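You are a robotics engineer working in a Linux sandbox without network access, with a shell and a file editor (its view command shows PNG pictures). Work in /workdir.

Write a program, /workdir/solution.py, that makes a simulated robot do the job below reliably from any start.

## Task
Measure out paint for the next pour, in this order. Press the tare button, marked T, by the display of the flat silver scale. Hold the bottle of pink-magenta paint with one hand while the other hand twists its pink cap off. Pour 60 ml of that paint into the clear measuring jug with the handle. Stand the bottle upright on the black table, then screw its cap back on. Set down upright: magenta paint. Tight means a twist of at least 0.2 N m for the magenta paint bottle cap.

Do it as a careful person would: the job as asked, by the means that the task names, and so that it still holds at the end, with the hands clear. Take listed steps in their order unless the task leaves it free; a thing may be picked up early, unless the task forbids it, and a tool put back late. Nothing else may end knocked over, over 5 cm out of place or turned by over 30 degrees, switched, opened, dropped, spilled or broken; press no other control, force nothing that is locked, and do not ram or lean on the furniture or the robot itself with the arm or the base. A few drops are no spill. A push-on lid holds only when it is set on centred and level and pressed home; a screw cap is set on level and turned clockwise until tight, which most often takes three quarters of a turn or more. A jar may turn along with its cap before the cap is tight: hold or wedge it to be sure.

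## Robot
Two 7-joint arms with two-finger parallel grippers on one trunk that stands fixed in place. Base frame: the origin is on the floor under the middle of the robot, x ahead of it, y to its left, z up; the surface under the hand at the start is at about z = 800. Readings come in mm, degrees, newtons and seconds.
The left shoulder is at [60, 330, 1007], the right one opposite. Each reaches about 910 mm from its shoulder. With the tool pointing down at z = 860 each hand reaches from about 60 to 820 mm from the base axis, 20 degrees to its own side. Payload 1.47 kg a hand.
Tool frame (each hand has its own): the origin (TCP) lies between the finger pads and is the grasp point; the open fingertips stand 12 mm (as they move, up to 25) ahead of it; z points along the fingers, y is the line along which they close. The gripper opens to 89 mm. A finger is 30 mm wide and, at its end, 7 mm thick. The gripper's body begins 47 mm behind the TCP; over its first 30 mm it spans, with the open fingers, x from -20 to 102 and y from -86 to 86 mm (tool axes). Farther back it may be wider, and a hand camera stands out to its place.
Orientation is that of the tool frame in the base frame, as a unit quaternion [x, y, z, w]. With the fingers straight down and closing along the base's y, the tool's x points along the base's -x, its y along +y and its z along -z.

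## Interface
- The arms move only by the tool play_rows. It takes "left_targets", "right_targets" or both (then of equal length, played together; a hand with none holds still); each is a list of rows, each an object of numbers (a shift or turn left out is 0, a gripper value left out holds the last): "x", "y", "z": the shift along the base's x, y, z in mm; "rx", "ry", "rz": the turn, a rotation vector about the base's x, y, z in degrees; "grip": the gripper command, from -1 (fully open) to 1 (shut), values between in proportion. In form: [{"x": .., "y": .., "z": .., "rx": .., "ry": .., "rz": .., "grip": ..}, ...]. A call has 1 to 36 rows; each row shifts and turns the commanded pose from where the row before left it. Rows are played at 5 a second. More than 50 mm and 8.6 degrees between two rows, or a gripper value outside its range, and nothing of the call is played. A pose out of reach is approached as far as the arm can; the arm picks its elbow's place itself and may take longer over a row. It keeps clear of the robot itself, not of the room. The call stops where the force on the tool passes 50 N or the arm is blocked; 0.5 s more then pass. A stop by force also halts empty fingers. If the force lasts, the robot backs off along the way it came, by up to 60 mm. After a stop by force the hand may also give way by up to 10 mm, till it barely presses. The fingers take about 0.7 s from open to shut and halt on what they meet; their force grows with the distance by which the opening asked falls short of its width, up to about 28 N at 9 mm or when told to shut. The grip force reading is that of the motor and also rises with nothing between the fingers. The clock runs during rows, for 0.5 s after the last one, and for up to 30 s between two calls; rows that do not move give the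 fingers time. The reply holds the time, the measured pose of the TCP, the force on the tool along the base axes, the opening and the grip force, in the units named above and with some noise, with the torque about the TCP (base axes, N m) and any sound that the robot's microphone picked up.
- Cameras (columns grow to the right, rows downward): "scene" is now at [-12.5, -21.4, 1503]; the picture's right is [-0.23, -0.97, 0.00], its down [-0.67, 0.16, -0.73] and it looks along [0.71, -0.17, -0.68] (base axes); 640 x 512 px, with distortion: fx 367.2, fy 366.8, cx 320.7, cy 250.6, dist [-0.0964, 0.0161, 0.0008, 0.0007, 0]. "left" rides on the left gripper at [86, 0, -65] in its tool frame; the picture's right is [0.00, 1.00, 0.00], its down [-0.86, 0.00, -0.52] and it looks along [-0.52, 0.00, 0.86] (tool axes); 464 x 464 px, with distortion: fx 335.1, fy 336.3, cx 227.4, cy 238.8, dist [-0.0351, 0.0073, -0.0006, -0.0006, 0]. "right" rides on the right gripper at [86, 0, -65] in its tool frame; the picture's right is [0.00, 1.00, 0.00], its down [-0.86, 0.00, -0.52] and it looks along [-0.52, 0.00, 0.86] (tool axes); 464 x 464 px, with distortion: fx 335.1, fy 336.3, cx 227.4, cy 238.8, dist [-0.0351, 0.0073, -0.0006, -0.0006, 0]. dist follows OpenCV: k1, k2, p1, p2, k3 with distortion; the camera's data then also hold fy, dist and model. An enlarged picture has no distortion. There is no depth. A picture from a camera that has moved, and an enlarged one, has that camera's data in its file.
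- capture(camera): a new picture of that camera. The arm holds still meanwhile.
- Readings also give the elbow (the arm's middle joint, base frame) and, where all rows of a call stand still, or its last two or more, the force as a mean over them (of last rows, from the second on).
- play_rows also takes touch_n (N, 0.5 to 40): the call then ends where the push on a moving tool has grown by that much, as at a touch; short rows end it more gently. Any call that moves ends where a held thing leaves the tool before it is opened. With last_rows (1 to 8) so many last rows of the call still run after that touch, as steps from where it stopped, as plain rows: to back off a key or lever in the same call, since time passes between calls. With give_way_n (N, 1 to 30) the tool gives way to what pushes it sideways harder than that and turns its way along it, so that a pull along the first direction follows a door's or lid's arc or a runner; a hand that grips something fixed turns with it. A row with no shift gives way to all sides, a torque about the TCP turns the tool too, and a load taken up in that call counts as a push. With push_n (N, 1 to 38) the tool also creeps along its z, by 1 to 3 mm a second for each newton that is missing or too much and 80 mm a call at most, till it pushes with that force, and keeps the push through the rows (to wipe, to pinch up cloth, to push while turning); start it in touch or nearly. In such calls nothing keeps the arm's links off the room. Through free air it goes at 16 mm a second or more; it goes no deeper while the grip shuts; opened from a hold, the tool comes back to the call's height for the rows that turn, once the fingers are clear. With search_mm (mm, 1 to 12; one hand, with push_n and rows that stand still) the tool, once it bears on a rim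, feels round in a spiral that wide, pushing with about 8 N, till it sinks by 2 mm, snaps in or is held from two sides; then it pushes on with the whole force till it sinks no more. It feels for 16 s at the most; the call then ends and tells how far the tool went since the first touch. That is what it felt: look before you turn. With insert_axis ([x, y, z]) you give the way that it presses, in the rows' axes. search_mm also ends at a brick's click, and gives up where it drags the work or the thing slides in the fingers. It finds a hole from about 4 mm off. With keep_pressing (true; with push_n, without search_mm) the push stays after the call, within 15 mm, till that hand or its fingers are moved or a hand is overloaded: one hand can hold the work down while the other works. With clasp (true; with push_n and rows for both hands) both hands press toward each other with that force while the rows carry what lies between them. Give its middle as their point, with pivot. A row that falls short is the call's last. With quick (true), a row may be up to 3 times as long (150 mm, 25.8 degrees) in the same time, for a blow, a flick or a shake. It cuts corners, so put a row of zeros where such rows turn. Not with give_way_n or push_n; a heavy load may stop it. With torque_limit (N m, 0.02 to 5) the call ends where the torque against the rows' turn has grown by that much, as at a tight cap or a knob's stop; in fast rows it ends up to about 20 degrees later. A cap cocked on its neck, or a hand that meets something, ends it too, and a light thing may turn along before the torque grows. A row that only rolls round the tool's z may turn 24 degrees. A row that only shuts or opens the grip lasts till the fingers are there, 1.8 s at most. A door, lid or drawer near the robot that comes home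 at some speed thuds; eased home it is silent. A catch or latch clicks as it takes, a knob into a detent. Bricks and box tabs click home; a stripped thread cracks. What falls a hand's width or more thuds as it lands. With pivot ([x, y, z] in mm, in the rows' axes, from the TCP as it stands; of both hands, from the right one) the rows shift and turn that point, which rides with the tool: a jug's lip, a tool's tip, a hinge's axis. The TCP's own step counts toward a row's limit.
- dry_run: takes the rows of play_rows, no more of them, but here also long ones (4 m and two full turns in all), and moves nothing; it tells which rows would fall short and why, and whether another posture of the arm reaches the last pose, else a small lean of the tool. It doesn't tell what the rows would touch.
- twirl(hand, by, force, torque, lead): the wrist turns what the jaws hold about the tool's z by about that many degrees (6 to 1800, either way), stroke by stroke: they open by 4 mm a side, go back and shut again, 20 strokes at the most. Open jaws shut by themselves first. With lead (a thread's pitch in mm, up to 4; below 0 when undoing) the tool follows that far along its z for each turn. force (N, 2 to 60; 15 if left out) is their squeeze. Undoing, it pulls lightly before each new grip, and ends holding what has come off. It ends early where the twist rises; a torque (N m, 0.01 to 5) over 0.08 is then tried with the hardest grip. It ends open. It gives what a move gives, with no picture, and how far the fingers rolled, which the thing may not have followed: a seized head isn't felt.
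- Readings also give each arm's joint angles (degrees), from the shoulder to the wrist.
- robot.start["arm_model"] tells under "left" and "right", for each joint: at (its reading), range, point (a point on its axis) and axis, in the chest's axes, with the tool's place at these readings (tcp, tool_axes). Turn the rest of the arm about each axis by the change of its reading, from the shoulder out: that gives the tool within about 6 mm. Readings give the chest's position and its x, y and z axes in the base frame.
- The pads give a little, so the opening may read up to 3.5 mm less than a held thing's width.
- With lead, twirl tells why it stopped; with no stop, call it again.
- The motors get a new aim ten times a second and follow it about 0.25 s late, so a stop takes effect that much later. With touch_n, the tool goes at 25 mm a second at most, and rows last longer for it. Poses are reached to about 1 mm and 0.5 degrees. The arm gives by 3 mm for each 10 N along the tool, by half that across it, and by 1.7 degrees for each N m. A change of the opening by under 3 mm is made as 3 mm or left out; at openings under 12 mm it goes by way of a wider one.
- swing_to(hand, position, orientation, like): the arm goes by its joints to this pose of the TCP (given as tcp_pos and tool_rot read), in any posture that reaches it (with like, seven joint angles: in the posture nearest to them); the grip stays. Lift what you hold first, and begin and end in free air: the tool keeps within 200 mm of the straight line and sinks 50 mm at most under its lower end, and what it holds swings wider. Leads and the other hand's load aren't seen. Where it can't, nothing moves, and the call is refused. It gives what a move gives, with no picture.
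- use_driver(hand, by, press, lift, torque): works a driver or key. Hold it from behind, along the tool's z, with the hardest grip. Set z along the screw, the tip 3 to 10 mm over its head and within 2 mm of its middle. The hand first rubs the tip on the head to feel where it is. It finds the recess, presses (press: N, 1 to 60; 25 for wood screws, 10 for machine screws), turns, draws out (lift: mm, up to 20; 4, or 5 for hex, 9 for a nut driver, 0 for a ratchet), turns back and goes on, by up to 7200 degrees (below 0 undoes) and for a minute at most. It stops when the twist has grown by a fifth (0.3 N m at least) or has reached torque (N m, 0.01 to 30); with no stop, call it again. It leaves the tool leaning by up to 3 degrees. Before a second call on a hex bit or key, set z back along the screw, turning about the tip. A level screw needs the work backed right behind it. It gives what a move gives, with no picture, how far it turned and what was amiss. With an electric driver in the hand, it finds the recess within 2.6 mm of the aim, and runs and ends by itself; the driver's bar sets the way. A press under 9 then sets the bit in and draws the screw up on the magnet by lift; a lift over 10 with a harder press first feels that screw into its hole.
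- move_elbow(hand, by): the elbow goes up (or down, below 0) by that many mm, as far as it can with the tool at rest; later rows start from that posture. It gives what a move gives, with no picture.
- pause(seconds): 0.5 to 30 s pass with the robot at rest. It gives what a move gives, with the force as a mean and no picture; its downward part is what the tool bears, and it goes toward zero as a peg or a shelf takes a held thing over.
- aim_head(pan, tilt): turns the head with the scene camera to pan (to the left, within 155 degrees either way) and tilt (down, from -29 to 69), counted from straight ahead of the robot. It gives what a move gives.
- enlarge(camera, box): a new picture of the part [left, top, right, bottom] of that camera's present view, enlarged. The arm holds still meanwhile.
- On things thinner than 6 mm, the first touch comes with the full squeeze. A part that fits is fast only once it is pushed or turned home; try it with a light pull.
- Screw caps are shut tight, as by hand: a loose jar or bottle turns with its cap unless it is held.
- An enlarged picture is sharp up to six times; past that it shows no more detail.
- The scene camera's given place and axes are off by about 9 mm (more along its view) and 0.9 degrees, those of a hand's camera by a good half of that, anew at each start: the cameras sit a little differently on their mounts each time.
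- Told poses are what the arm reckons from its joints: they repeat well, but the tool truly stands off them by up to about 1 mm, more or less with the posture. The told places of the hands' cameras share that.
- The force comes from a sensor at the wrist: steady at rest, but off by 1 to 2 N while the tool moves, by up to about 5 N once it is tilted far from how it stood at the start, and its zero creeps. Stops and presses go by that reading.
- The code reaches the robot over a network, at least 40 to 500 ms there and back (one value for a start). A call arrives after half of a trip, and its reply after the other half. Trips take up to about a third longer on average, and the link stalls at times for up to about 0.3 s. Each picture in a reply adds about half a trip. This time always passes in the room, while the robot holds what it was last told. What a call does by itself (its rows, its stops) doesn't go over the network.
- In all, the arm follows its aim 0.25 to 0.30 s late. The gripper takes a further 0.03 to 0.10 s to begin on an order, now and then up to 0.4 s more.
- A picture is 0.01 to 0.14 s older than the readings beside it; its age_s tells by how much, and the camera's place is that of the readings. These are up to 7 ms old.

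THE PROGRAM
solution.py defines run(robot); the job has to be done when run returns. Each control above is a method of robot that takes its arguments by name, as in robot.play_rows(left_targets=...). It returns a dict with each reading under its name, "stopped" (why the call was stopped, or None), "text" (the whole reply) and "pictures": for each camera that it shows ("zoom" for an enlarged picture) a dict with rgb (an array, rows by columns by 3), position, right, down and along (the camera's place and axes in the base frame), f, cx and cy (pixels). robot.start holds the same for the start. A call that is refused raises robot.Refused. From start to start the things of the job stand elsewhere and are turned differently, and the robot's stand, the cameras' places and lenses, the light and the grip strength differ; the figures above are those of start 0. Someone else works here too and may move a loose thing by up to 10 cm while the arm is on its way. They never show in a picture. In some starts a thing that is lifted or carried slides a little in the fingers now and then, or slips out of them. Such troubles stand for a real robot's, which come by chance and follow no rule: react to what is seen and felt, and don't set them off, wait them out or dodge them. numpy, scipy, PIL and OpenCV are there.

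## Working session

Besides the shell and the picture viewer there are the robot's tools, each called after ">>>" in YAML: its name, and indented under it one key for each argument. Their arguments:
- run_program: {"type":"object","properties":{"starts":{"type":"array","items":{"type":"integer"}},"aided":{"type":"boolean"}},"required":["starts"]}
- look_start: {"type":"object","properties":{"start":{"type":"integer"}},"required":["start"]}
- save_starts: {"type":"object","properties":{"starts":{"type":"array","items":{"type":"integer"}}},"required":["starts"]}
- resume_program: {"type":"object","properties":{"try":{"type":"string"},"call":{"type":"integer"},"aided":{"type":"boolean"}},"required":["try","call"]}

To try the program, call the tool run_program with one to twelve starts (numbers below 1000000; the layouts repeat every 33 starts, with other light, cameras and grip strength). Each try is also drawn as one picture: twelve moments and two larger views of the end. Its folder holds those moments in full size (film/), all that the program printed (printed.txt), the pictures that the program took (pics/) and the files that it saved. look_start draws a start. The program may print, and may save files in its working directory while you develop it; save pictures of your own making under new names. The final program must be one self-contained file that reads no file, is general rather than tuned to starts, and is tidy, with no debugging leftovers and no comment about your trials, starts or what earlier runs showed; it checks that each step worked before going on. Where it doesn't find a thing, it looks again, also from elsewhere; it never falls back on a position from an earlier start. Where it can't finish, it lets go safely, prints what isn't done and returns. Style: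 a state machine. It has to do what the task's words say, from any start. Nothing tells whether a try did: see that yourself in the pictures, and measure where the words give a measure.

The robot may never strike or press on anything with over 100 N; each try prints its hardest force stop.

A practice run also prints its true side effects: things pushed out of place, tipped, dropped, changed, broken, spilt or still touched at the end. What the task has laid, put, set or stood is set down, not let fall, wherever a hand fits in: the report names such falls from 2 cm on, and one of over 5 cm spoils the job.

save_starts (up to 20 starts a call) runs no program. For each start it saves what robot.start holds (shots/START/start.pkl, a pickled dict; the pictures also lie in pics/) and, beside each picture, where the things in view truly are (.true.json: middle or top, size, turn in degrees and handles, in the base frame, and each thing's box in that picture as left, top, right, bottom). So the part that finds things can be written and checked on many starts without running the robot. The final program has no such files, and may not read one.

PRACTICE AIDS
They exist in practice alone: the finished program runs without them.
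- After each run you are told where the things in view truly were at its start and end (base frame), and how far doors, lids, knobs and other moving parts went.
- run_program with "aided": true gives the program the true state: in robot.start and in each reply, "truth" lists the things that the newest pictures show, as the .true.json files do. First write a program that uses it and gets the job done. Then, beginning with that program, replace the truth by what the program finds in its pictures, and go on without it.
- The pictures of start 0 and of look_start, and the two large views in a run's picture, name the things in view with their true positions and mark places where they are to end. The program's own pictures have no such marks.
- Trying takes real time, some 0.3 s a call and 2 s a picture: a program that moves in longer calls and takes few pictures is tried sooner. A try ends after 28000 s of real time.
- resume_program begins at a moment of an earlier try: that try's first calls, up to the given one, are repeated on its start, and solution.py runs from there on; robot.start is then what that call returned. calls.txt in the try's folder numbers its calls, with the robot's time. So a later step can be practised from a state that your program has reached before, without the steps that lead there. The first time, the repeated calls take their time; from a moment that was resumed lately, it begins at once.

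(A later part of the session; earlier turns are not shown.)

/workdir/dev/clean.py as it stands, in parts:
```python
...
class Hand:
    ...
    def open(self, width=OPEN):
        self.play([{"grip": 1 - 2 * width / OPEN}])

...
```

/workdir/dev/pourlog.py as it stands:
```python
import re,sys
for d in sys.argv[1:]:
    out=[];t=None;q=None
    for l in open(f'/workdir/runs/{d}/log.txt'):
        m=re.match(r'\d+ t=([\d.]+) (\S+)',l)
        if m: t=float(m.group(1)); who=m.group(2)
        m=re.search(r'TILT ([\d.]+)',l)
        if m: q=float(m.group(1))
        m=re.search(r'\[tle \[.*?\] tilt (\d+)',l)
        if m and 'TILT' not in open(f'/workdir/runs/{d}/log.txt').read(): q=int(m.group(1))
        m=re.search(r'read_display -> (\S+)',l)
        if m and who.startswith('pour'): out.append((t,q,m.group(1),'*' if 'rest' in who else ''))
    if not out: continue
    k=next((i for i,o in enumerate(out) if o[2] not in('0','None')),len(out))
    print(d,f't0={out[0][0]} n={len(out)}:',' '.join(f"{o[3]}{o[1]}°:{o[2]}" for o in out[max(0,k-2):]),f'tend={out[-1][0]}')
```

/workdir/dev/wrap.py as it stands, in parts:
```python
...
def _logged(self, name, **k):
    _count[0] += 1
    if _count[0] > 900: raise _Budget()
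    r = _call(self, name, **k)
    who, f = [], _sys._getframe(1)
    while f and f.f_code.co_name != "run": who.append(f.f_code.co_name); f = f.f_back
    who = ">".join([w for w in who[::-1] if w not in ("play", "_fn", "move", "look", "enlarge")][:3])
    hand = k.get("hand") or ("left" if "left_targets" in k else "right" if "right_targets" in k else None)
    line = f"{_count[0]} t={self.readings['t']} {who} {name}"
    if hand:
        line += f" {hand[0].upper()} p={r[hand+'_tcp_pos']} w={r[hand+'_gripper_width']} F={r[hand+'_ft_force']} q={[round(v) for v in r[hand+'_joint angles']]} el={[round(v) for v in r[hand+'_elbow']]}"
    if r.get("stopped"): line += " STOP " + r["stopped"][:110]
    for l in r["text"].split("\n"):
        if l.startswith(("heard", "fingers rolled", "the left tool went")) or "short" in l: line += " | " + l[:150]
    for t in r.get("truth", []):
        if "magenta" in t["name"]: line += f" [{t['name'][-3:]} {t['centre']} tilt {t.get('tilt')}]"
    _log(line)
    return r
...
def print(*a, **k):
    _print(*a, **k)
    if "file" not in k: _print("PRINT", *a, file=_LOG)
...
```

>>> run_program:
  starts: [13,15,16,17,18,19,20,21,23,24,25,27]
  aided: true

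```text
start 13: the program ran to its end; ended at 377 s after 261 calls; force stops 0; side effects: none; picture: runs/019_start13/film.png
truly, at the start (base frame, mm): scale tare button middle [394.0, -485.0, 819.0], slid to -0.0 (shut 0.0, open 2.0); magenta paint bottle middle [526.0, -169.0, 867.0], turned 90.0 degrees; measuring jug middle [498.0, -445.0, 890.0], turned -90.0 degrees; painting table middle [700.0, 400.0, 400.0], turned -90.0 degrees; magenta paint bottle cap middle [526.0, -169.0, 931.0], turned 90.0 degrees; aqua stirring stick middle [541.0, 62.0, 853.0], turned -107.0 degrees; aqua paint cup middle [545.0, 73.0, 840.0], turned -90.0 degrees; blue stirring stick middle [629.0, 117.0, 856.0], turned -35.0 degrees; blue paint cup middle [612.0, 124.0, 840.0], turned -90.0 degrees; painting spatula middle [581.0, 222.0, 810.0], turned -169.0 degrees; teal stirring stick middle [695.0, 73.0, 853.0], turned -77.0 degrees
truly, at the end (base frame, mm): scale tare button middle [394.0, -485.0, 819.0], slid to -0.0 (shut 0.0, open 2.0); magenta paint bottle middle [369.0, 26.0, 867.0], turned 84.0 degrees; measuring jug middle [498.0, -445.0, 890.0], turned -90.0 degrees; painting table middle [700.0, 400.0, 400.0], turned -90.0 degrees; magenta paint bottle cap middle [369.0, 26.0, 931.0], turned -175.0 degrees; aqua stirring stick middle [541.0, 62.0, 853.0], turned -107.0 degrees; aqua paint cup middle [545.0, 73.0, 840.0], turned -90.0 degrees; blue stirring stick middle [629.0, 117.0, 856.0], turned -35.0 degrees; blue paint cup middle [612.0, 124.0, 840.0], turned -90.0 degrees; painting spatula middle [581.0, 222.0, 810.0], turned -169.0 degrees; teal stirring stick middle [695.0, 73.0, 853.0], turned -77.0 degrees; teal paint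 cup middle [693.0, 84.0, 840.0], turned -90.0 degrees; plastic paint spreader middle [670.0, -130.0, 804.0], turned -20.0 degrees
truly, parts that move: scale tare button slides from 0 (shut) to 2 (open) mm: -0 at the start, -0 to 1.3 on the way, -0 at the end; torch gas knob turns from 0 (shut) to 90 (open) degrees: 0 at the start, 0 to 0 on the way, 0 at the end; torch igniter slides from 0 (shut) to 5 (open) mm: -0 at the start, -0 to -0 on the way, -0 at the end
The scale shows 59 g of paint.
The job is done.

start 15: the program ran to its end; ended at 414 s after 257 calls; force stops 0; side effects: none; picture: runs/019_start15/film.png
truly, at the start (base frame, mm): scale tare button middle [394.0, -485.0, 819.0], slid to -0.0 (shut 0.0, open 2.0); magenta paint bottle middle [345.0, -113.0, 867.0], turned -42.0 degrees; measuring jug middle [498.0, -445.0, 890.0], turned -90.0 degrees; painting table middle [700.0, 400.0, 400.0], turned -90.0 degrees; magenta paint bottle cap middle [345.0, -113.0, 931.0], turned -42.0 degrees; aqua stirring stick middle [541.0, 62.0, 853.0], turned -107.0 degrees; aqua paint cup middle [545.0, 73.0, 840.0], turned -90.0 degrees
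truly, at the end (base frame, mm): scale tare button middle [394.0, -485.0, 819.0], slid to -0.0 (shut 0.0, open 2.0); magenta paint bottle middle [374.0, 26.0, 867.0], turned -36.0 degrees; measuring jug middle [498.0, -445.0, 890.0], turned -90.0 degrees; painting table middle [700.0, 400.0, 400.0], turned -90.0 degrees; magenta paint bottle cap middle [374.0, 26.0, 931.0], turned 57.0 degrees; aqua stirring stick middle [541.0, 62.0, 853.0], turned -107.0 degrees; aqua paint cup middle [545.0, 73.0, 840.0], turned -90.0 degrees; blue stirring stick middle [629.0, 117.0, 856.0], turned -35.0 degrees; blue paint cup middle [612.0, 124.0, 840.0], turned -90.0 degrees; painting spatula middle [581.0, 222.0, 810.0], turned -169.0 degrees; teal stirring stick middle [695.0, 73.0, 853.0], turned -77.0 degrees; teal paint cup middle [693.0, 84.0, 840.0], turned -90.0 degrees; plastic paint spreader middle [670.0, -130.0, 804.0], turned -20.0 degrees
truly, parts that move: scale tare button slides from 0 (shut) to 2 (open) mm: -0 at the start, -0 to 1 on the way, -0 at the end
The scale shows 58 g of paint.
The job is done.

start 16: the program ran to its end; ended at 364 s after 264 calls; force stops 0; side effects: none; picture: runs/019_start16/film.png
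truly, at the start (base frame, mm): scale tare button middle [394.0, -485.0, 819.0], slid to -0.0 (shut 0.0, open 2.0); magenta paint bottle middle [364.0, -121.0, 867.0], turned 128.0 degrees; measuring jug middle [498.0, -445.0, 890.0], turned -90.0 degrees; painting table middle [700.0, 400.0, 400.0], turned -90.0 degrees; magenta paint bottle cap middle [364.0, -121.0, 931.0], turned 128.0 degrees
truly, at the end (base frame, mm): scale tare button middle [394.0, -485.0, 819.0], slid to -0.0 (shut 0.0, open 2.0); magenta paint bottle middle [370.0, 26.0, 867.0], turned 114.0 degrees; measuring jug middle [498.0, -445.0, 890.0], turned -90.0 degrees; painting table middle [700.0, 400.0, 400.0], turned -90.0 degrees; magenta paint bottle cap middle [370.0, 26.0, 931.0], turned -138.0 degrees; aqua stirring stick middle [541.0, 62.0, 853.0], turned -107.0 degrees; aqua paint cup middle [545.0, 73.0, 840.0], turned -90.0 degrees; blue stirring stick middle [629.0, 117.0, 856.0], turned -35.0 degrees; blue paint cup middle [612.0, 124.0, 840.0], turned -90.0 degrees; painting spatula middle [581.0, 222.0, 810.0], turned -169.0 degrees; teal stirring stick middle [695.0, 73.0, 853.0], turned -77.0 degrees; teal paint cup middle [693.0, 84.0, 840.0], turned -90.0 degrees; plastic paint spreader middle [670.0, -130.0, 804.0], turned -20.0 degrees
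truly, parts that move: scale tare button slides from 0 (shut) to 2 (open) mm: -0 at the start, -0 to 0.9 on the way, -0 at the end
The scale shows 60 g of paint.
The job is done.

start 17: the program ran to its end; ended at 410 s after 274 calls; force stops 0; side effects: none; picture: runs/019_start17/film.png
truly, at the start (base frame, mm): scale tare button middle [394.0, -435.0, 819.0], slid to -0.0 (shut 0.0, open 2.0); magenta paint bottle middle [442.0, 31.0, 867.0], turned 132.0 degrees; measuring jug middle [498.0, -395.0, 890.0], turned -90.0 degrees; painting table middle [700.0, 450.0, 400.0], turned -90.0 degrees; magenta paint bottle cap middle [442.0, 31.0, 931.0], turned 132.0 degrees; aqua stirring stick middle [541.0, 112.0, 853.0], turned -107.0 degrees; aqua paint cup middle [545.0, 123.0, 840.0], turned -90.0 degrees
truly, at the end (base frame, mm): scale tare button middle [394.0, -435.0, 819.0], slid to -0.0 (shut 0.0, open 2.0); magenta paint bottle middle [371.0, 77.0, 867.0], turned 123.0 degrees; measuring jug middle [473.0, -377.0, 890.0], turned -91.0 degrees; painting table middle [700.0, 450.0, 400.0], turned -90.0 degrees; magenta paint bottle cap middle [371.0, 77.0, 931.0], turned -132.0 degrees; aqua paint cup middle [545.0, 123.0, 840.0], turned -90.0 degrees; blue stirring stick middle [629.0, 167.0, 856.0], turned -35.0 degrees; blue paint cup middle [612.0, 174.0, 840.0], turned -90.0 degrees; painting spatula middle [581.0, 272.0, 810.0], turned -169.0 degrees; teal stirring stick middle [695.0, 123.0, 853.0], turned -77.0 degrees; teal paint cup middle [693.0, 134.0, 840.0], turned -90.0 degrees
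truly, parts that move: scale tare button slides from 0 (shut) to 2 (open) mm: -0 at the start, -0 to 1.3 on the way, -0 at the end
The scale shows 60 g of paint.
The job is done.

start 18: the program ran to its end; ended at 378 s after 288 calls; force stops 0; side effects: none; picture: runs/019_start18/film.png
truly, at the start (base frame, mm): scale tare button middle [394.0, -435.0, 819.0], slid to -0.0 (shut 0.0, open 2.0); magenta paint bottle middle [344.0, 53.0, 867.0], turned 92.0 degrees; measuring jug middle [498.0, -395.0, 890.0], turned -90.0 degrees; painting table middle [700.0, 450.0, 400.0], turned -90.0 degrees; magenta paint bottle cap middle [344.0, 53.0, 931.0], turned 92.0 degrees; aqua stirring stick middle [541.0, 112.0, 853.0], turned -107.0 degrees; aqua paint cup middle [545.0, 123.0, 840.0], turned -90.0 degrees
truly, at the end (base frame, mm): scale tare button middle [394.0, -435.0, 819.0], slid to -0.0 (shut 0.0, open 2.0); magenta paint bottle middle [369.0, 75.0, 867.0], turned 85.0 degrees; measuring jug middle [498.0, -395.0, 890.0], turned -90.0 degrees; painting table middle [700.0, 450.0, 400.0], turned -90.0 degrees; magenta paint bottle cap middle [369.0, 75.0, 931.0], turned -122.0 degrees; aqua stirring stick middle [541.0, 112.0, 853.0], turned -107.0 degrees; aqua paint cup middle [545.0, 123.0, 840.0], turned -90.0 degrees; blue stirring stick middle [629.0, 167.0, 856.0], turned -35.0 degrees; blue paint cup middle [612.0, 174.0, 840.0], turned -90.0 degrees; painting spatula middle [581.0, 272.0, 810.0], turned -169.0 degrees; teal stirring stick middle [695.0, 123.0, 853.0], turned -77.0 degrees; teal paint cup middle [693.0, 134.0, 840.0], turned -90.0 degrees
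truly, parts that move: scale tare button slides from 0 (shut) to 2 (open) mm: -0 at the start, -0 to 1.7 on the way, -0 at the end
fetch bottle: the bottle slipped from the fingers
The scale shows 61 g of paint.
The job is done.

start 19: the program ran to its end; ended at 373 s after 274 calls; force stops 0; side effects: none; picture: runs/019_start19/film.png
truly, at the start (base frame, mm): scale tare button middle [394.0, -435.0, 819.0], slid to -0.0 (shut 0.0, open 2.0); magenta paint bottle middle [385.0, -170.0, 867.0], turned -106.0 degrees; measuring jug middle [498.0, -395.0, 890.0], turned -90.0 degrees; painting table middle [700.0, 450.0, 400.0], turned -90.0 degrees; magenta paint bottle cap middle [385.0, -170.0, 931.0], turned -106.0 degrees; aqua stirring stick middle [541.0, 112.0, 853.0], turned -107.0 degrees; aqua paint cup middle [545.0, 123.0, 840.0], turned -90.0 degrees
truly, at the end (base frame, mm): scale tare button middle [394.0, -435.0, 819.0], slid to -0.0 (shut 0.0, open 2.0); magenta paint bottle middle [367.0, 76.0, 867.0], turned -95.0 degrees; measuring jug middle [498.0, -395.0, 890.0], turned -90.0 degrees; painting table middle [700.0, 450.0, 400.0], turned -90.0 degrees; magenta paint bottle cap middle [367.0, 76.0, 931.0], turned 43.0 degrees; aqua paint cup middle [545.0, 123.0, 840.0], turned -90.0 degrees; blue stirring stick middle [629.0, 167.0, 856.0], turned -35.0 degrees; blue paint cup middle [612.0, 174.0, 840.0], turned -90.0 degrees; painting spatula middle [581.0, 272.0, 810.0], turned -169.0 degrees; teal stirring stick middle [695.0, 123.0, 853.0], turned -77.0 degrees; teal paint cup middle [693.0, 134.0, 840.0], turned -90.0 degrees
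truly, parts that move: scale tare button slides from 0 (shut) to 2 (open) mm: -0 at the start, -0 to 1.6 on the way, -0 at the end; torch gas knob turns from 0 (shut) to 90 (open) degrees: 0 at the start, 0 to 0 on the way, 0 at the end
The scale shows 60 g of paint.
The job is done.

start 20: the program ran to its end; ended at 378 s after 259 calls; force stops 0; side effects: none; picture: runs/019_start20/film.png
truly, at the start (base frame, mm): scale tare button middle [394.0, -485.0, 819.0], slid to -0.0 (shut 0.0, open 2.0); magenta paint bottle middle [411.0, -130.0, 867.0], turned 3.0 degrees; measuring jug middle [498.0, -445.0, 890.0], turned -90.0 degrees; painting table middle [700.0, 400.0, 400.0], turned -90.0 degrees; magenta paint bottle cap middle [411.0, -130.0, 931.0], turned 3.0 degrees; aqua stirring stick middle [541.0, 62.0, 853.0], turned -107.0 degrees; aqua paint cup middle [545.0, 73.0, 840.0], turned -90.0 degrees; blue stirring stick middle [629.0, 117.0, 856.0], turned -35.0 degrees; blue paint cup middle [612.0, 124.0, 840.0], turned -90.0 degrees
truly, at the end (base frame, mm): scale tare button middle [394.0, -485.0, 819.0], slid to -0.0 (shut 0.0, open 2.0); magenta paint bottle middle [367.0, 24.0, 867.0], turned -6.0 degrees; measuring jug middle [498.0, -445.0, 890.0], turned -90.0 degrees; painting table middle [700.0, 400.0, 400.0], turned -90.0 degrees; magenta paint bottle cap middle [367.0, 24.0, 931.0], turned 93.0 degrees; aqua stirring stick middle [541.0, 62.0, 853.0], turned -107.0 degrees; aqua paint cup middle [545.0, 73.0, 840.0], turned -90.0 degrees; blue stirring stick middle [629.0, 117.0, 856.0], turned -35.0 degrees; blue paint cup middle [612.0, 124.0, 840.0], turned -90.0 degrees; painting spatula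 middle [581.0, 222.0, 810.0], turned -169.0 degrees; teal stirring stick middle [695.0, 73.0, 853.0], turned -77.0 degrees; teal paint cup middle [693.0, 84.0, 840.0], turned -90.0 degrees; plastic paint spreader middle [670.0, -130.0, 804.0], turned -20.0 degrees
truly, parts that move: scale tare button slides from 0 (shut) to 2 (open) mm: -0 at the start, -0 to 1.2 on the way, -0 at the end
The scale shows 58 g of paint.
The job is done.

start 21: the program ran to its end; ended at 387 s after 284 calls; force stops 0; side effects: none; picture: runs/019_start21/film.png
truly, at the start (base frame, mm): scale tare button middle [394.0, -485.0, 819.0], slid to -0.0 (shut 0.0, open 2.0); magenta paint bottle middle [347.0, -57.0, 867.0], turned 115.0 degrees; measuring jug middle [498.0, -445.0, 890.0], turned -90.0 degrees; painting table middle [700.0, 400.0, 400.0], turned -90.0 degrees; magenta paint bottle cap middle [347.0, -57.0, 931.0], turned 115.0 degrees; aqua stirring stick middle [541.0, 62.0, 853.0], turned -107.0 degrees; aqua paint cup middle [545.0, 73.0, 840.0], turned -90.0 degrees; painting spatula middle [581.0, 222.0, 810.0], turned -169.0 degrees
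truly, at the end (base frame, mm): scale tare button middle [394.0, -485.0, 819.0], slid to -0.0 (shut 0.0, open 2.0); magenta paint bottle middle [368.0, 28.0, 867.0], turned 114.0 degrees; measuring jug middle [498.0, -445.0, 890.0], turned -90.0 degrees; painting table middle [700.0, 400.0, 400.0], turned -90.0 degrees; magenta paint bottle cap middle [368.0, 28.0, 931.0], turned -148.0 degrees; aqua paint cup middle [545.0, 73.0, 840.0], turned -90.0 degrees; blue stirring stick middle [629.0, 117.0, 856.0], turned -35.0 degrees; blue paint cup middle [612.0, 124.0, 840.0], turned -90.0 degrees; painting spatula middle [581.0, 222.0, 810.0], turned -169.0 degrees; teal stirring stick middle [695.0, 73.0, 853.0], turned -77.0 degrees; teal paint cup middle [693.0, 84.0, 840.0], turned -90.0 degrees
truly, parts that move: scale tare button slides from 0 (shut) to 2 (open) mm: -0 at the start, -0 to 1.2 on the way, -0 at the end
The scale shows 60 g of paint.
The job is done.

start 23: the program ran to its end; ended at 385 s after 284 calls; force stops 0; side effects: none; picture: runs/019_start23/film.png
truly, at the start (base frame, mm): scale tare button middle [444.0, -485.0, 819.0], slid to -0.0 (shut 0.0, open 2.0); magenta paint bottle middle [487.0, -96.0, 867.0], turned 8.0 degrees; measuring jug middle [548.0, -445.0, 890.0], turned -90.0 degrees; painting table middle [750.0, 400.0, 400.0], turned -90.0 degrees; magenta paint bottle cap middle [487.0, -96.0, 931.0], turned 8.0 degrees; aqua stirring stick middle [591.0, 62.0, 853.0], turned -107.0 degrees; aqua paint cup middle [595.0, 73.0, 840.0], turned -90.0 degrees; painting spatula middle [631.0, 222.0, 810.0], turned -169.0 degrees; blue stirring stick middle [679.0, 117.0, 856.0], turned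 -35.0 degrees; blue paint cup middle [662.0, 124.0, 840.0], turned -90.0 degrees
truly, at the end (base frame, mm): scale tare button middle [444.0, -485.0, 819.0], slid to -0.0 (shut 0.0, open 2.0); magenta paint bottle middle [415.0, 24.0, 867.0], turned -5.0 degrees; measuring jug middle [548.0, -445.0, 890.0], turned -90.0 degrees; painting table middle [750.0, 400.0, 400.0], turned -90.0 degrees; magenta paint bottle cap middle [415.0, 24.0, 931.0], turned 106.0 degrees; aqua paint cup middle [595.0, 73.0, 840.0], turned -90.0 degrees; blue stirring stick middle [679.0, 117.0, 856.0], turned -35.0 degrees; blue paint cup middle [662.0, 124.0, 840.0], turned -90.0 degrees; painting spatula middle [631.0, 222.0, 810.0], turned -169.0 degrees; teal stirring stick middle [745.0, 73.0, 853.0], turned -77.0 degrees; teal paint cup middle [743.0, 84.0, 840.0], turned -90.0 degrees; plastic paint spreader middle [720.0, -130.0, 804.0], turned -20.0 degrees
truly, parts that move: scale tare button slides from 0 (shut) to 2 (open) mm: -0 at the start, -0 to 1 on the way, -0 at the end; torch gas knob turns from 0 (shut) to 90 (open) degrees: 0 at the start, 0 to 0 on the way, 0 at the end
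fetch bottle: the bottle slipped from the fingers
The scale shows 60 g of paint.
The job is done.

start 24: the program ran to its end; ended at 380 s after 260 calls; force stops 0; side effects: none; picture: runs/019_start24/film.png
truly, at the start (base frame, mm): scale tare button middle [394.0, -485.0, 819.0], slid to -0.0 (shut 0.0, open 2.0); magenta paint bottle middle [284.0, -75.0, 867.0], turned 111.0 degrees; measuring jug middle [498.0, -445.0, 890.0], turned -90.0 degrees; painting table middle [700.0, 400.0, 400.0], turned -90.0 degrees; magenta paint bottle cap middle [284.0, -75.0, 931.0], turned 111.0 degrees; aqua stirring stick middle [541.0, 62.0, 853.0], turned -107.0 degrees
truly, at the end (base frame, mm): scale tare button middle [394.0, -485.0, 819.0], slid to -0.0 (shut 0.0, open 2.0); magenta paint bottle middle [371.0, 26.0, 867.0], turned 112.0 degrees; measuring jug middle [498.0, -445.0, 890.0], turned -90.0 degrees; painting table middle [700.0, 400.0, 400.0], turned -90.0 degrees; magenta paint bottle cap middle [371.0, 26.0, 931.0], turned -149.0 degrees; aqua stirring stick middle [541.0, 62.0, 853.0], turned -107.0 degrees; aqua paint cup middle [545.0, 73.0, 840.0], turned -90.0 degrees; blue stirring stick middle [629.0, 117.0, 856.0], turned -35.0 degrees; blue paint cup middle [612.0, 124.0, 840.0], turned -90.0 degrees; painting spatula middle [581.0, 222.0, 810.0], turned -169.0 degrees; teal stirring stick middle [695.0, 73.0, 853.0], turned -77.0 degrees; teal paint cup middle [693.0, 84.0, 840.0], turned -90.0 degrees; plastic paint spreader middle [670.0, -130.0, 804.0], turned -20.0 degrees
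truly, parts that move: scale tare button slides from 0 (shut) to 2 (open) mm: -0 at the start, -0 to 1.6 on the way, -0 at the end
The scale shows 59 g of paint.
The job is done.

start 25: the program ran to its end; ended at 387 s after 255 calls; force stops 0; side effects: none; picture: runs/019_start25/film.png
truly, at the start (base frame, mm): scale tare button middle [394.0, -485.0, 819.0], slid to -0.0 (shut 0.0, open 2.0); magenta paint bottle middle [305.0, -247.0, 867.0], turned 42.0 degrees; measuring jug middle [498.0, -445.0, 890.0], turned -90.0 degrees; painting table middle [700.0, 400.0, 400.0], turned -90.0 degrees; magenta paint bottle cap middle [305.0, -247.0, 931.0], turned 42.0 degrees; aqua stirring stick middle [541.0, 62.0, 853.0], turned -107.0 degrees; aqua paint cup middle [545.0, 73.0, 840.0], turned -90.0 degrees
truly, at the end (base frame, mm): scale tare button middle [394.0, -485.0, 819.0], slid to -0.0 (shut 0.0, open 2.0); magenta paint bottle middle [369.0, 23.0, 867.0], turned 25.0 degrees; measuring jug middle [498.0, -445.0, 890.0], turned -90.0 degrees; painting table middle [700.0, 400.0, 400.0], turned -90.0 degrees; magenta paint bottle cap middle [369.0, 23.0, 931.0], turned 124.0 degrees; aqua stirring stick middle [541.0, 62.0, 853.0], turned -107.0 degrees; aqua paint cup middle [545.0, 73.0, 840.0], turned -90.0 degrees; blue stirring stick middle [629.0, 117.0, 856.0], turned -35.0 degrees; blue paint cup middle [612.0, 124.0, 840.0], turned -90.0 degrees; painting spatula middle [581.0, 222.0, 810.0], turned -169.0 degrees; teal stirring stick middle [695.0, 73.0, 853.0], turned -77.0 degrees; teal paint cup middle [693.0, 84.0, 840.0], turned -90.0 degrees; plastic paint spreader middle [670.0, -130.0, 804.0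], turned -20.0 degrees
truly, parts that move: scale tare button slides from 0 (shut) to 2 (open) mm: -0 at the start, -0 to 1.4 on the way, -0 at the end
The scale shows 60 g of paint.
The job is done.

start 27: the program ran to its end; ended at 385 s after 278 calls; force stops 0; side effects: none; picture: runs/019_start27/film.png
truly, at the start (base frame, mm): scale tare button middle [444.0, -435.0, 819.0], slid to -0.0 (shut 0.0, open 2.0); magenta paint bottle middle [289.0, -141.0, 867.0], turned 41.0 degrees; measuring jug middle [548.0, -395.0, 890.0], turned -90.0 degrees; painting table middle [750.0, 450.0, 400.0], turned -90.0 degrees; magenta paint bottle cap middle [289.0, -141.0, 931.0], turned 41.0 degrees
truly, at the end (base frame, mm): scale tare button middle [444.0, -435.0, 819.0], slid to -0.0 (shut 0.0, open 2.0); magenta paint bottle middle [421.0, 75.0, 867.0], turned 41.0 degrees; measuring jug middle [548.0, -395.0, 890.0], turned -90.0 degrees; painting table middle [750.0, 450.0, 400.0], turned -90.0 degrees; magenta paint bottle cap middle [421.0, 75.0, 931.0], turned 149.0 degrees; aqua paint cup middle [595.0, 123.0, 840.0], turned -90.0 degrees; blue stirring stick middle [679.0, 167.0, 856.0], turned -35.0 degrees; blue paint cup middle [662.0, 174.0, 840.0], turned -90.0 degrees; painting spatula middle [631.0, 272.0, 810.0], turned -169.0 degrees; teal stirring stick middle [745.0, 123.0, 853.0], turned -77.0 degrees; teal paint cup middle [743.0, 134.0, 840.0], turned -90.0 degrees
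truly, parts that move: scale tare button slides from 0 (shut) to 2 (open) mm: -0 at the start, -0 to 1.6 on the way, -0 at the end
The scale shows 61 g of paint.
The job is done.
```

```bash
cd /workdir && ls runs | grep ^019 && python3 dev/pourlog.py $(ls runs | grep ^019) | awk '{n=NF; printf "%s ", $1; for(i=n-14;i<=n;i++) printf "%s ", $i; print ""}'; cat dev/lg.sh; grep -n "fetch_bottle\|PRINT" runs/019_start18/log.txt | cut -c1-260 | sed -n 12,50p
```

```text
019_start13
019_start15
019_start16
019_start17
019_start18
019_start19
019_start20
019_start21
019_start23
019_start24
019_start25
019_start27
019_start13 83.6°:47 83.7°:50 83.7°:53 83.6°:55 83.5°:56 83.7°:57 84.0°:59 83.9°:61 83.6°:61 83.7°:62 84.1°:60 *69.1°:59 *69.1°:59 *69.1°:59 tend=238.6 
019_start15 85.0°:38 85.6°:42 86.0°:46 86.3°:50 86.3°:53 86.3°:57 86.0°:59 85.7°:61 85.6°:61 85.8°:62 86.2°:59 *71.2°:58 *71.2°:58 *71.2°:58 tend=262.1 
019_start16 85.9°:53 85.9°:55 85.9°:57 85.8°:58 85.8°:60 85.6°:61 85.5°:61 85.8°:62 86.2°:62 86.5°:63 86.9°:64 *71.9°:60 *71.9°:60 *71.9°:60 tend=227.8 
019_start17 *69.0°:56 *69.0°:56 82.0°:56 82.4°:56 82.8°:56 83.2°:56 83.6°:56 84.0°:56 84.4°:57 84.8°:58 84.9°:59 *69.9°:60 *69.9°:60 *69.9°:60 tend=257.0 
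019_start18 88.3°:58 88.2°:59 88.2°:60 88.2°:61 88.2°:62 88.2°:62 88.5°:63 88.8°:63 89.1°:64 89.4°:64 89.7°:65 *74.7°:61 *74.7°:61 *74.7°:61 tend=248.0 
019_start19 88.2°:53 88.3°:55 88.2°:56 88.3°:58 88.3°:60 87.9°:61 87.8°:61 88.1°:62 88.4°:62 88.8°:63 89.1°:64 *74.1°:60 *74.1°:60 *74.1°:60 tend=234.3 
019_start20 84.4°:47 84.5°:51 84.4°:53 84.3°:55 84.4°:57 84.3°:58 84.3°:60 84.2°:61 84.1°:61 84.5°:62 84.9°:57 *69.9°:58 *69.9°:58 *69.9°:58 tend=239.6 
019_start21 *68.8°:57 *68.8°:57 *68.8°:57 81.8°:57 82.2°:57 82.6°:57 83.0°:57 83.4°:58 83.7°:58 84.1°:59 84.4°:60 *69.4°:60 *69.4°:60 *69.4°:60 tend=238.7 
019_start23 84.0°:54 83.8°:56 83.7°:57 83.8°:58 83.9°:59 84.0°:60 84.0°:61 84.1°:62 84.1°:62 84.4°:63 84.8°:64 *69.8°:60 *69.8°:60 *69.8°:60 tend=252.2 
019_start24 89.7°:48 89.9°:51 90.0°:54 89.9°:57 89.5°:58 89.4°:60 89.3°:61 89.2°:61 89.6°:62 90.0°:62 90.4°:58 *75.4°:59 *75.4°:59 *75.4°:59 tend=237.6 
019_start25 84.1°:47 84.2°:51 84.2°:54 84.0°:56 83.9°:57 84.1°:59 84.2°:60 84.1°:61 84.3°:62 84.5°:63 84.6°:64 *69.6°:60 *69.6°:60 *69.6°:60 tend=246.0 
019_start27 85.5°:56 85.3°:57 85.3°:58 85.5°:59 85.6°:60 85.6°:61 85.7°:62 85.7°:63 85.8°:63 86.1°:64 86.5°:65 *71.5°:61 *71.5°:61 *71.5°:61 tend=238.3 
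#!/bin/bash
# lg.sh RUN from to : compact log
sed -n "$2,$3p" /workdir/runs/$1/log.txt | sed -E 's/ el=\[[^]]*\]//; s/, /,/g; s/play_rows //; s/stopped in row/row/; s/the force on the tool changed by as much as was asked.*/touch/' | cut -c1-${4:-190}
58:43 t=55.4 fetch_bottle>take_cap capture [tle [344.0, 53.0, 867.0] tilt 0] [cap [344.0, 53.0, 931.0] tilt 0]
60:44 t=58.5 fetch_bottle>take_cap>feel_towards play_rows R p=[345.1, 53.4, 948.4] w=88.8 F=[-0.3, 0.1, -0.1] q=[69, 3, -16, 117, 1, 60, -137] el=[96, -275, 1297] [tle [344.0, 53.0, 867.0] tilt 0] [cap [344.0, 53.0, 931.0] tilt 0]
61:45 t=59.3 fetch_bottle>take_cap>move_exactly play_rows R p=[345.1, 53.5, 949.2] w=88.8 F=[-0.2, -0.1, 0.1] q=[69, 3, -16, 117, 1, 60, -137] el=[96, -275, 1297] [tle [344.0, 53.0, 867.0] tilt 0] [cap [344.0, 53.0, 931.0] tilt 0]
62:46 t=61.0 fetch_bottle>take_cap>shut play_rows R p=[345.1, 53.5, 949.2] w=37.7 F=[-0.4, -0.1, 0.2] q=[69, 3, -16, 117, 1, 60, -137] el=[96, -275, 1297] [tle [344.0, 53.0, 868.0] tilt 0] [cap [344.0, 53.0, 931.0] tilt 0]
63:47 t=62.2 fetch_bottle>go_to_height play_rows R p=[345.1, 53.6, 961.1] w=37.7 F=[-0.1, -0.3, -1.4] q=[69, 2, -16, 116, 0, 62, -137] el=[95, -278, 1298] [tle [344.0, 53.0, 879.0] tilt 0] [cap [344.0, 54.0, 943.0] tilt 0]
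64:48 t=63.2 fetch_bottle play_rows R p=[369.2, 74.6, 961.0] w=37.7 F=[0.2, 0.0, -1.6] q=[68, 8, -16, 108, 2, 64, -139] el=[108, -251, 1290] [tle [368.0, 74.0, 879.0] tilt 0] [cap [368.0, 74.0, 943.0] tilt 0]
65:49 t=64.5 fetch_bottle>open play_rows R p=[368.9, 73.4, 960.2] w=88.8 F=[-0.2, -0.3, 0.1] q=[68, 8, -16, 109, 2, 64, -139] el=[108, -251, 1290] [tle [368.0, 75.0, 867.0] tilt 0] [cap [368.0, 75.0, 931.0] tilt 0]
66:50 t=65.5 fetch_bottle>go_to_height play_rows R p=[368.6, 73.7, 1010.1] w=88.8 F=[-0.4, -0.2, -0.2] q=[67, 6, -15, 103, 2, 72, -138] el=[105, -259, 1293] [tle [368.0, 75.0, 867.0] tilt 0] [cap [368.0, 75.0, 931.0] tilt 0]
67:PRINT fetch bottle: the bottle slipped from the fingers
68:51 t=67.5 fetch_bottle play_rows R p=[368.6, 73.8, 1119.4] w=88.8 F=[0.0, -0.4, 0.0] q=[65, 8, -14, 83, 2, 90, -139] el=[109, -254, 1291] [tle [368.0, 75.0, 867.0] tilt 0] [cap [368.0, 75.0, 931.0] tilt 0]
69:52 t=68.7 fetch_bottle>locate play_rows R p=[368.5, 74.3, 1010.7] w=88.8 F=[-0.2, -0.2, -0.1] q=[64, 6, -12, 102, 1, 72, -138] el=[106, -260, 1293] [tle [368.0, 75.0, 867.0] tilt 0] [cap [368.0, 75.0, 931.0] tilt 0]
70:53 t=70.5 fetch_bottle>locate>face play_rows R p=[369.1, 73.9, 1009.9] w=88.8 F=[-0.3, -0.4, 0.1] q=[66, 6, -14, 102, 1, 72, -48] el=[106, -259, 1292] [tle [368.0, 75.0, 867.0] tilt 0] [cap [368.0, 75.0, 931.0] tilt 0]
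71:54 t=70.5 fetch_bottle>locate capture [tle [368.0, 75.0, 867.0] tilt 0] [cap [368.0, 75.0, 931.0] tilt 0]
73:55 t=72.1 fetch_bottle>locate>face play_rows R p=[368.5, 73.3, 1010.0] w=88.8 F=[0.1, 0.0, 0.3] q=[62, 6, -10, 103, 1, 71, -93] el=[107, -261, 1293] [tle [368.0, 75.0, 867.0] tilt 0] [cap [368.0, 75.0, 931.0] tilt 0]
74:56 t=72.1 fetch_bottle>locate capture [tle [368.0, 75.0, 867.0] tilt 0] [cap [368.0, 75.0, 931.0] tilt 0]
76:57 t=73.6 fetch_bottle>locate>face play_rows R p=[368.9, 73.5, 1010.1] w=88.8 F=[-0.1, -0.4, 0.3] q=[59, 6, -7, 103, 1, 71, -138] el=[108, -262, 1293] [tle [368.0, 75.0, 867.0] tilt 0] [cap [368.0, 75.0, 931.0] tilt 0]
77:58 t=73.6 fetch_bottle>locate capture [tle [368.0, 75.0, 867.0] tilt 0] [cap [368.0, 75.0, 931.0] tilt 0]
80:59 t=74.5 fetch_bottle>take_cap>open play_rows R p=[368.8, 73.5, 1010.0] w=88.8 F=[-0.2, -0.3, 0.5] q=[59, 6, -7, 103, 1, 71, -138] el=[108, -262, 1293] [tle [368.0, 75.0, 867.0] tilt 0] [cap [368.0, 75.0, 931.0] tilt 0]
81:60 t=75.3 fetch_bottle>take_cap play_rows R p=[369.2, 74.9, 1010.0] w=88.8 F=[-0.6, -0.4, 0.1] q=[59, 6, -7, 102, 1, 72, -138] el=[109, -261, 1292] [tle [368.0, 75.0, 867.0] tilt 0] [cap [368.0, 75.0, 931.0] tilt 0]
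82:61 t=78.1 fetch_bottle>take_cap>feel_towards play_rows R p=[369.4, 75.1, 982.5] w=88.8 F=[-0.4, -0.2, 0.5] q=[59, 7, -6, 106, 1, 67, -138] el=[111, -258, 1291] [tle [368.0, 75.0, 867.0] tilt 0] [cap [368.0, 75.0, 931.0] tilt 0]
83:62 t=78.1 fetch_bottle>take_cap capture [tle [368.0, 75.0, 867.0] tilt 0] [cap [368.0, 75.0, 931.0] tilt 0]
85:63 t=81.2 fetch_bottle>take_cap>feel_towards play_rows R p=[369.5, 75.8, 949.0] w=88.8 F=[-0.1, -0.4, 0.0] q=[58, 9, -6, 110, 1, 62, -138] el=[115, -251, 1289] [tle [368.0, 75.0, 867.0] tilt 0] [cap [368.0, 75.0, 931.0] tilt 0]
86:64 t=82.0 fetch_bottle>take_cap>move_exactly play_rows R p=[368.9, 74.6, 949.2] w=88.8 F=[0.1, -0.5, 0.4] q=[58, 8, -6, 110, 1, 62, -138] el=[114, -252, 1289] [tle [368.0, 75.0, 867.0] tilt 0] [cap [368.0, 75.0, 931.0] tilt 0]
87:65 t=82.8 fetch_bottle>take_cap>move_exactly play_rows R p=[368.9, 74.6, 949.0] w=88.8 F=[-0.1, -0.3, 0.1] q=[58, 8, -6, 110, 1, 62, -138] el=[114, -252, 1289] [tle [368.0, 75.0, 867.0] tilt 0] [cap [368.0, 75.0, 931.0] tilt 0]
88:66 t=83.6 fetch_bottle>take_cap>move_exactly play_rows R p=[369.1, 75.7, 948.9] w=88.8 F=[0.1, -0.4, 0.1] q=[58, 9, -6, 110, 1, 62, -138] el=[115, -252, 1289] [tle [368.0, 75.0, 867.0] tilt 0] [cap [368.0, 75.0, 931.0] tilt 0]
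89:67 t=84.4 fetch_bottle>take_cap>move_exactly play_rows R p=[370.4, 75.3, 948.7] w=88.8 F=[0.1, -0.5, 0.1] q=[58, 9, -6, 110, 1, 62, -138] el=[115, -251, 1289] [tle [368.0, 75.0, 867.0] tilt 0] [cap [368.0, 75.0, 931.0] tilt 0]
90:68 t=86.1 fetch_bottle>take_cap>shut play_rows R p=[369.9, 74.4, 948.7] w=37.7 F=[0.1, 0.1, 0.2] q=[58, 8, -6, 110, 1, 62, -138] el=[115, -252, 1289] [tle [368.0, 74.0, 867.0] tilt 0] [cap [368.0, 74.0, 931.0] tilt 0]
91:69 t=87.3 fetch_bottle>go_to_height play_rows R p=[369.8, 75.1, 961.7] w=37.7 F=[0.0, -0.3, -1.8] q=[58, 8, -6, 108, 1, 64, -138] el=[113, -255, 1290] [tle [368.0, 75.0, 880.0] tilt 0] [cap [368.0, 75.0, 943.0] tilt 0]
92:70 t=88.1 fetch_bottle play_rows R p=[369.2, 73.4, 960.7] w=37.7 F=[0.0, -0.2, -1.9] q=[58, 8, -6, 109, 1, 64, -138] el=[113, -256, 1290] [tle [368.0, 73.0, 879.0] tilt 0] [cap [368.0, 73.0, 942.0] tilt 0]
93:71 t=88.9 fetch_bottle>move_exactly play_rows R p=[368.9, 75.1, 961.5] w=37.7 F=[0.0, -0.5, -1.4] q=[58, 8, -6, 108, 1, 64, -138] el=[113, -255, 1290] [tle [367.0, 75.0, 880.0] tilt 0] [cap [367.0, 75.0, 943.0] tilt 0]
94:72 t=89.7 fetch_bottle>move_exactly play_rows R p=[369.1, 73.4, 960.6] w=37.7 F=[-0.3, -0.1, -1.7] q=[58, 8, -6, 109, 1, 64, -138] el=[113, -256, 1290] [tle [367.0, 73.0, 879.0] tilt 0] [cap [367.0, 73.0, 942.0] tilt 0]
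95:73 t=90.4 fetch_bottle>move_exactly play_rows R p=[368.2, 74.9, 961.3] w=37.7 F=[-0.2, -0.2, -1.4] q=[58, 8, -6, 108, 1, 64, -138] el=[113, -255, 1290] [tle [367.0, 75.0, 880.0] tilt 0] [cap [367.0, 75.0, 943.0] tilt 0]
96:74 t=91.2 fetch_bottle>move_exactly play_rows R p=[368.9, 73.5, 960.5] w=37.7 F=[0.0, -0.5, -1.7] q=[58, 8, -6, 109, 1, 64, -138] el=[113, -256, 1290] [tle [367.0, 73.0, 879.0] tilt 0] [cap [367.0, 73.0, 942.0] tilt 0]
97:75 t=93.0 fetch_bottle>feel_towards play_rows R p=[369.4, 74.1, 949.0] w=37.7 F=[-0.3, -0.5, -1.6] q=[58, 8, -5, 110, 1, 62, -138] el=[115, -253, 1289] STOP stopped in row 6 (right hand): the force on the tool changed by as much as was asked; the commanded 
98:76 t=94.2 fetch_bottle>open play_rows R p=[369.6, 74.5, 948.3] w=88.8 F=[0.0, -0.4, 0.4] q=[58, 9, -5, 109, 1, 62, -138] el=[116, -251, 1289] [tle [368.0, 74.0, 867.0] tilt 0] [cap [368.0, 74.0, 931.0] tilt 0]
99:77 t=95.4 fetch_bottle>go_to_height play_rows R p=[369.1, 74.5, 1010.2] w=88.8 F=[-0.1, -0.2, -0.2] q=[57, 6, -5, 102, 0, 72, -138] el=[110, -261, 1292] [tle [368.0, 74.0, 867.0] tilt 0] [cap [368.0, 74.0, 931.0] tilt 0]
369:PRINT The scale shows 61 g of paint.
439:PRINT The job is done.
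```

```bash
cd /workdir && grep -n "find_jug\|measuring" runs/019_start17/log.txt | cut -c1-200; grep -n "fetch_bottle\|PRINT" runs/019_start23/log.txt | cut -c1-260 | sed -n 14,32p
```

```text
38:29 t=38.6 find_jug>look_for_jug enlarge [tle [442.0, 31.0, 867.0] tilt 0] [cap [442.0, 31.0, 931.0] tilt 0]
39:      find_jug -> [ 473.5 -348.2  963. ]
132:      find_jug -> [ 473.5 -348.2  963. ]
61:45 t=56.4 fetch_bottle>take_cap>move_exactly play_rows R p=[487.3, -96.8, 949.6] w=88.8 F=[0.1, 0.3, 0.1] q=[92, 10, -67, 115, 11, 62, -170] el=[105, -256, 1292] [tle [487.0, -96.0, 867.0] tilt 0] [cap [487.0, -96.0, 931.0] tilt 0]
62:46 t=57.2 fetch_bottle>take_cap>move_exactly play_rows R p=[486.7, -95.6, 948.6] w=88.8 F=[0.1, 0.5, -0.2] q=[92, 10, -67, 115, 11, 62, -170] el=[105, -255, 1292] [tle [487.0, -96.0, 867.0] tilt 0] [cap [487.0, -96.0, 931.0] tilt 0]
63:47 t=58.0 fetch_bottle>take_cap>move_exactly play_rows R p=[486.7, -95.7, 948.6] w=88.8 F=[0.2, 0.4, -0.1] q=[92, 10, -67, 115, 11, 62, -170] el=[105, -256, 1292] [tle [487.0, -96.0, 867.0] tilt 0] [cap [487.0, -96.0, 931.0] tilt 0]
64:48 t=58.9 fetch_bottle>take_cap>move_exactly play_rows R p=[486.1, -96.4, 949.3] w=88.8 F=[0.3, 0.4, 0.1] q=[93, 10, -67, 115, 11, 62, -170] el=[105, -258, 1292] [tle [487.0, -96.0, 867.0] tilt 0] [cap [487.0, -96.0, 931.0] tilt 0]
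65:49 t=60.8 fetch_bottle>take_cap>shut play_rows R p=[486.1, -96.5, 949.3] w=37.7 F=[0.3, 0.3, 0.0] q=[93, 10, -67, 115, 11, 62, -170] el=[105, -258, 1292] [tle [487.0, -96.0, 867.0] tilt 0] [cap [487.0, -96.0, 931.0] tilt 0]
66:50 t=61.8 fetch_bottle>go_to_height play_rows R p=[486.3, -96.5, 961.3] w=37.7 F=[0.3, 0.1, -2.4] q=[93, 8, -67, 114, 9, 63, -168] el=[105, -264, 1294] [tle [487.0, -96.0, 880.0] tilt 0] [cap [487.0, -96.0, 943.0] tilt 0]
67:51 t=62.6 fetch_bottle play_rows R p=[486.8, -95.3, 960.6] w=37.7 F=[-0.4, -0.5, -2.0] q=[93, 9, -67, 114, 10, 63, -169] el=[105, -262, 1293] [tle [488.0, -95.0, 879.0] tilt 0] [cap [488.0, -95.0, 942.0] tilt 0]
68:52 t=65.1 fetch_bottle play_rows R p=[418.2, -96.8, 965.1] w=0.0 F=[0.3, -0.2, -0.5] q=[97, -16, -59, 125, -15, 64, -145] el=[112, -380, 1296] STOP stopped in row 4 (right hand): the held thing left the tool; the commanded pose is now the measured one [tle 
69:53 t=66.5 fetch_bottle>open play_rows R p=[418.2, -96.9, 964.9] w=88.8 F=[0.3, -0.2, -0.4] q=[97, -16, -60, 125, -15, 64, -145] el=[112, -380, 1296] [tle [420.0, -98.0, 867.0] tilt 0] [cap [420.0, -98.0, 931.0] tilt 0]
70:54 t=67.5 fetch_bottle>go_to_height play_rows R p=[418.3, -96.8, 1010.3] w=88.8 F=[-0.1, 0.3, -0.3] q=[95, -18, -56, 120, -16, 71, -144] el=[109, -391, 1294] [tle [420.0, -98.0, 867.0] tilt 0] [cap [420.0, -98.0, 931.0] tilt 0]
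71:PRINT fetch bottle: the bottle slipped from the fingers
72:55 t=68.7 fetch_bottle play_rows R p=[417.6, -97.1, 1120.6] w=88.8 F=[0.0, 0.1, 0.0] q=[97, -18, -53, 102, -14, 89, -145] el=[109, -384, 1296] [tle [420.0, -98.0, 867.0] tilt 0] [cap [420.0, -98.0, 931.0] tilt 0]
73:56 t=70.0 fetch_bottle>locate play_rows R p=[418.8, -96.9, 1009.2] w=88.8 F=[0.1, 0.1, -0.2] q=[96, -19, -56, 120, -16, 71, -144] el=[111, -391, 1294] [tle [420.0, -98.0, 867.0] tilt 0] [cap [420.0, -98.0, 931.0] tilt 0]
74:57 t=72.1 fetch_bottle>locate>face play_rows R p=[418.6, -96.5, 1009.4] w=88.8 F=[-0.4, 0.6, -0.2] q=[80, -14, -43, 120, -10, 70, -59] el=[90, -367, 1301] [tle [420.0, -98.0, 867.0] tilt 0] [cap [420.0, -98.0, 931.0] tilt 0]
75:58 t=72.1 fetch_bottle>locate capture [tle [420.0, -98.0, 867.0] tilt 0] [cap [420.0, -98.0, 931.0] tilt 0]
77:59 t=73.7 fetch_bottle>locate>face play_rows R p=[419.1, -96.7, 1009.5] w=88.8 F=[0.4, 0.3, -0.1] q=[88, -15, -50, 120, -12, 70, -102] el=[98, -376, 1299] [tle [420.0, -98.0, 867.0] tilt 0] [cap [420.0, -98.0, 931.0] tilt 0]
78:60 t=73.7 fetch_bottle>locate capture [tle [420.0, -98.0, 867.0] tilt 0] [cap [420.0, -98.0, 931.0] tilt 0]
80:61 t=75.0 fetch_bottle>locate>face play_rows R p=[419.2, -97.0, 1009.5] w=88.8 F=[0.0, 0.2, -0.3] q=[96, -18, -56, 120, -16, 71, -144] el=[110, -390, 1294] [tle [420.0, -98.0, 867.0] tilt 0] [cap [420.0, -98.0, 931.0] tilt 0]
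81:62 t=75.0 fetch_bottle>locate capture [tle [420.0, -98.0, 867.0] tilt 0] [cap [420.0, -98.0, 931.0] tilt 0]
```

```bash
cd /workdir && sed -n 46,54p runs/019_start18/calls.txt | cut -c1-400; python3 - <<'EOF'
import re,glob
for f in sorted(glob.glob('/workdir/runs/01[689]_*/log.txt')):
    pts=[]
    for l in open(f):
        if 'shut' in l and 'fetch' in l: break
        m=re.search(r'\[tle \[([-\d.]+), ([-\d.]+)',l)
        if m:
            p=(float(m.group(1)),float(m.group(2)))
            if not pts or abs(p[0]-pts[-1][1][0])+abs(p[1]-pts[-1][1][1])>3: pts.append((l.split()[:3],p))
    if len(pts)>1: print(f,pts)
EOF
```

```text
46 61.0 s play_rows
47 62.2 s play_rows
48 63.2 s play_rows
49 64.5 s play_rows
50 65.5 s play_rows
51 67.5 s play_rows
52 68.7 s play_rows
53 70.5 s play_rows
54 70.6 s capture
```

```bash
cd /workdir && sed -i "s/ w={r\[hand+'_gripper_width'\]} / w={r[hand+'_gripper_width']} g={r[hand+'_grasp_force']} /" dev/wrap.py && grep -c "g={r" dev/wrap.py && cat > solution.py <<'EOF'
def run(robot):
    r=robot.start
    print(r["right_gripper_width"], r["right_grasp_force"])
    for i in range(8):
        r=robot.pause(seconds=0.5)
        print(r["t"], r["right_gripper_width"], r["right_grasp_force"], r["right_ft_force"], [t["centre"] for t in r.get("truth",[]) if t["name"]=="magenta paint bottle"])
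EOF
```

```text
1
```

>>> resume_program:
  try: "019_start18"
  call: 48
  aided: true

```text
start 18: the program ran to its end; ended at 72 s after 8 calls; force stops 0; side effects: bottle magenta/cap is still touched; picture: runs/020_start18/film.png
truly, at the start (base frame, mm): scale tare button middle [394.0, -435.0, 819.0], slid to -0.0 (shut 0.0, open 2.0); magenta paint bottle middle [344.0, 53.0, 867.0], turned 92.0 degrees; measuring jug middle [498.0, -395.0, 890.0], turned -90.0 degrees; painting table middle [700.0, 450.0, 400.0], turned -90.0 degrees; magenta paint bottle cap middle [344.0, 53.0, 931.0], turned 92.0 degrees; aqua stirring stick middle [541.0, 112.0, 853.0], turned -107.0 degrees; aqua paint cup middle [545.0, 123.0, 840.0], turned -90.0 degrees
truly, at the end (base frame, mm): scale tare button middle [394.0, -435.0, 819.0], slid to -0.0 (shut 0.0, open 2.0); magenta paint bottle middle [368.0, 83.0, 870.0], turned 91.0 degrees; measuring jug middle [498.0, -395.0, 890.0], turned -90.0 degrees; painting table middle [700.0, 450.0, 400.0], turned -90.0 degrees; magenta paint bottle cap middle [367.0, 91.0, 933.0], turned 91.0 degrees; aqua stirring stick middle [541.0, 112.0, 853.0], turned -107.0 degrees; aqua paint cup middle [545.0, 123.0, 840.0], turned -90.0 degrees; painting spatula middle [581.0, 272.0, 810.0], turned -169.0 degrees; blue paint cup middle [612.0, 174.0, 840.0], turned -90.0 degrees; blue stirring stick middle [629.0, 167.0, 856.0], turned -35.0 degrees; teal stirring stick middle [695.0, 123.0, 853.0], turned -77.0 degrees; teal paint cup middle [693.0, 134.0, 840.0], turned -90.0 degrees; pale blue stirring stick middle [689.0, 217.0, 853.0], turned -66.0 degrees; pale blue paint cup middle [684.0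, 227.0, 840.0], turned -90.0 degrees; plastic paint spreader middle [670.0, -80.0, 804.0], turned -20.0 degrees; white stirring stick middle [764.0, 172.0, 857.0], turned -165.0 degrees
truly, parts that move: scale tare button slides from 0 (shut) to 2 (open) mm: -0 at the start, -0 to 1.7 on the way, -0 at the end
37.7 0.9
64.2 0.0 22.0 [-0.2, -2.0, 7.4] [[368.0, 83.0, 870.0]]
65.3 0.0 21.8 [-0.3, -1.8, 8.0] [[368.0, 83.0, 870.0]]
66.3 0.0 22.1 [-0.3, -2.0, 8.0] [[368.0, 83.0, 870.0]]
67.4 0.0 21.8 [-0.2, -2.0, 8.0] [[368.0, 83.0, 870.0]]
68.4 0.0 21.7 [-0.4, -2.0, 8.0] [[368.0, 83.0, 870.0]]
69.5 0.0 22.0 [-0.6, -1.9, 8.0] [[368.0, 83.0, 870.0]]
70.5 0.0 21.7 [-0.6, -1.9, 8.0] [[368.0, 83.0, 870.0]]
71.6 0.0 22.1 [-0.5, -1.9, 7.9] [[368.0, 83.0, 870.0]]
```

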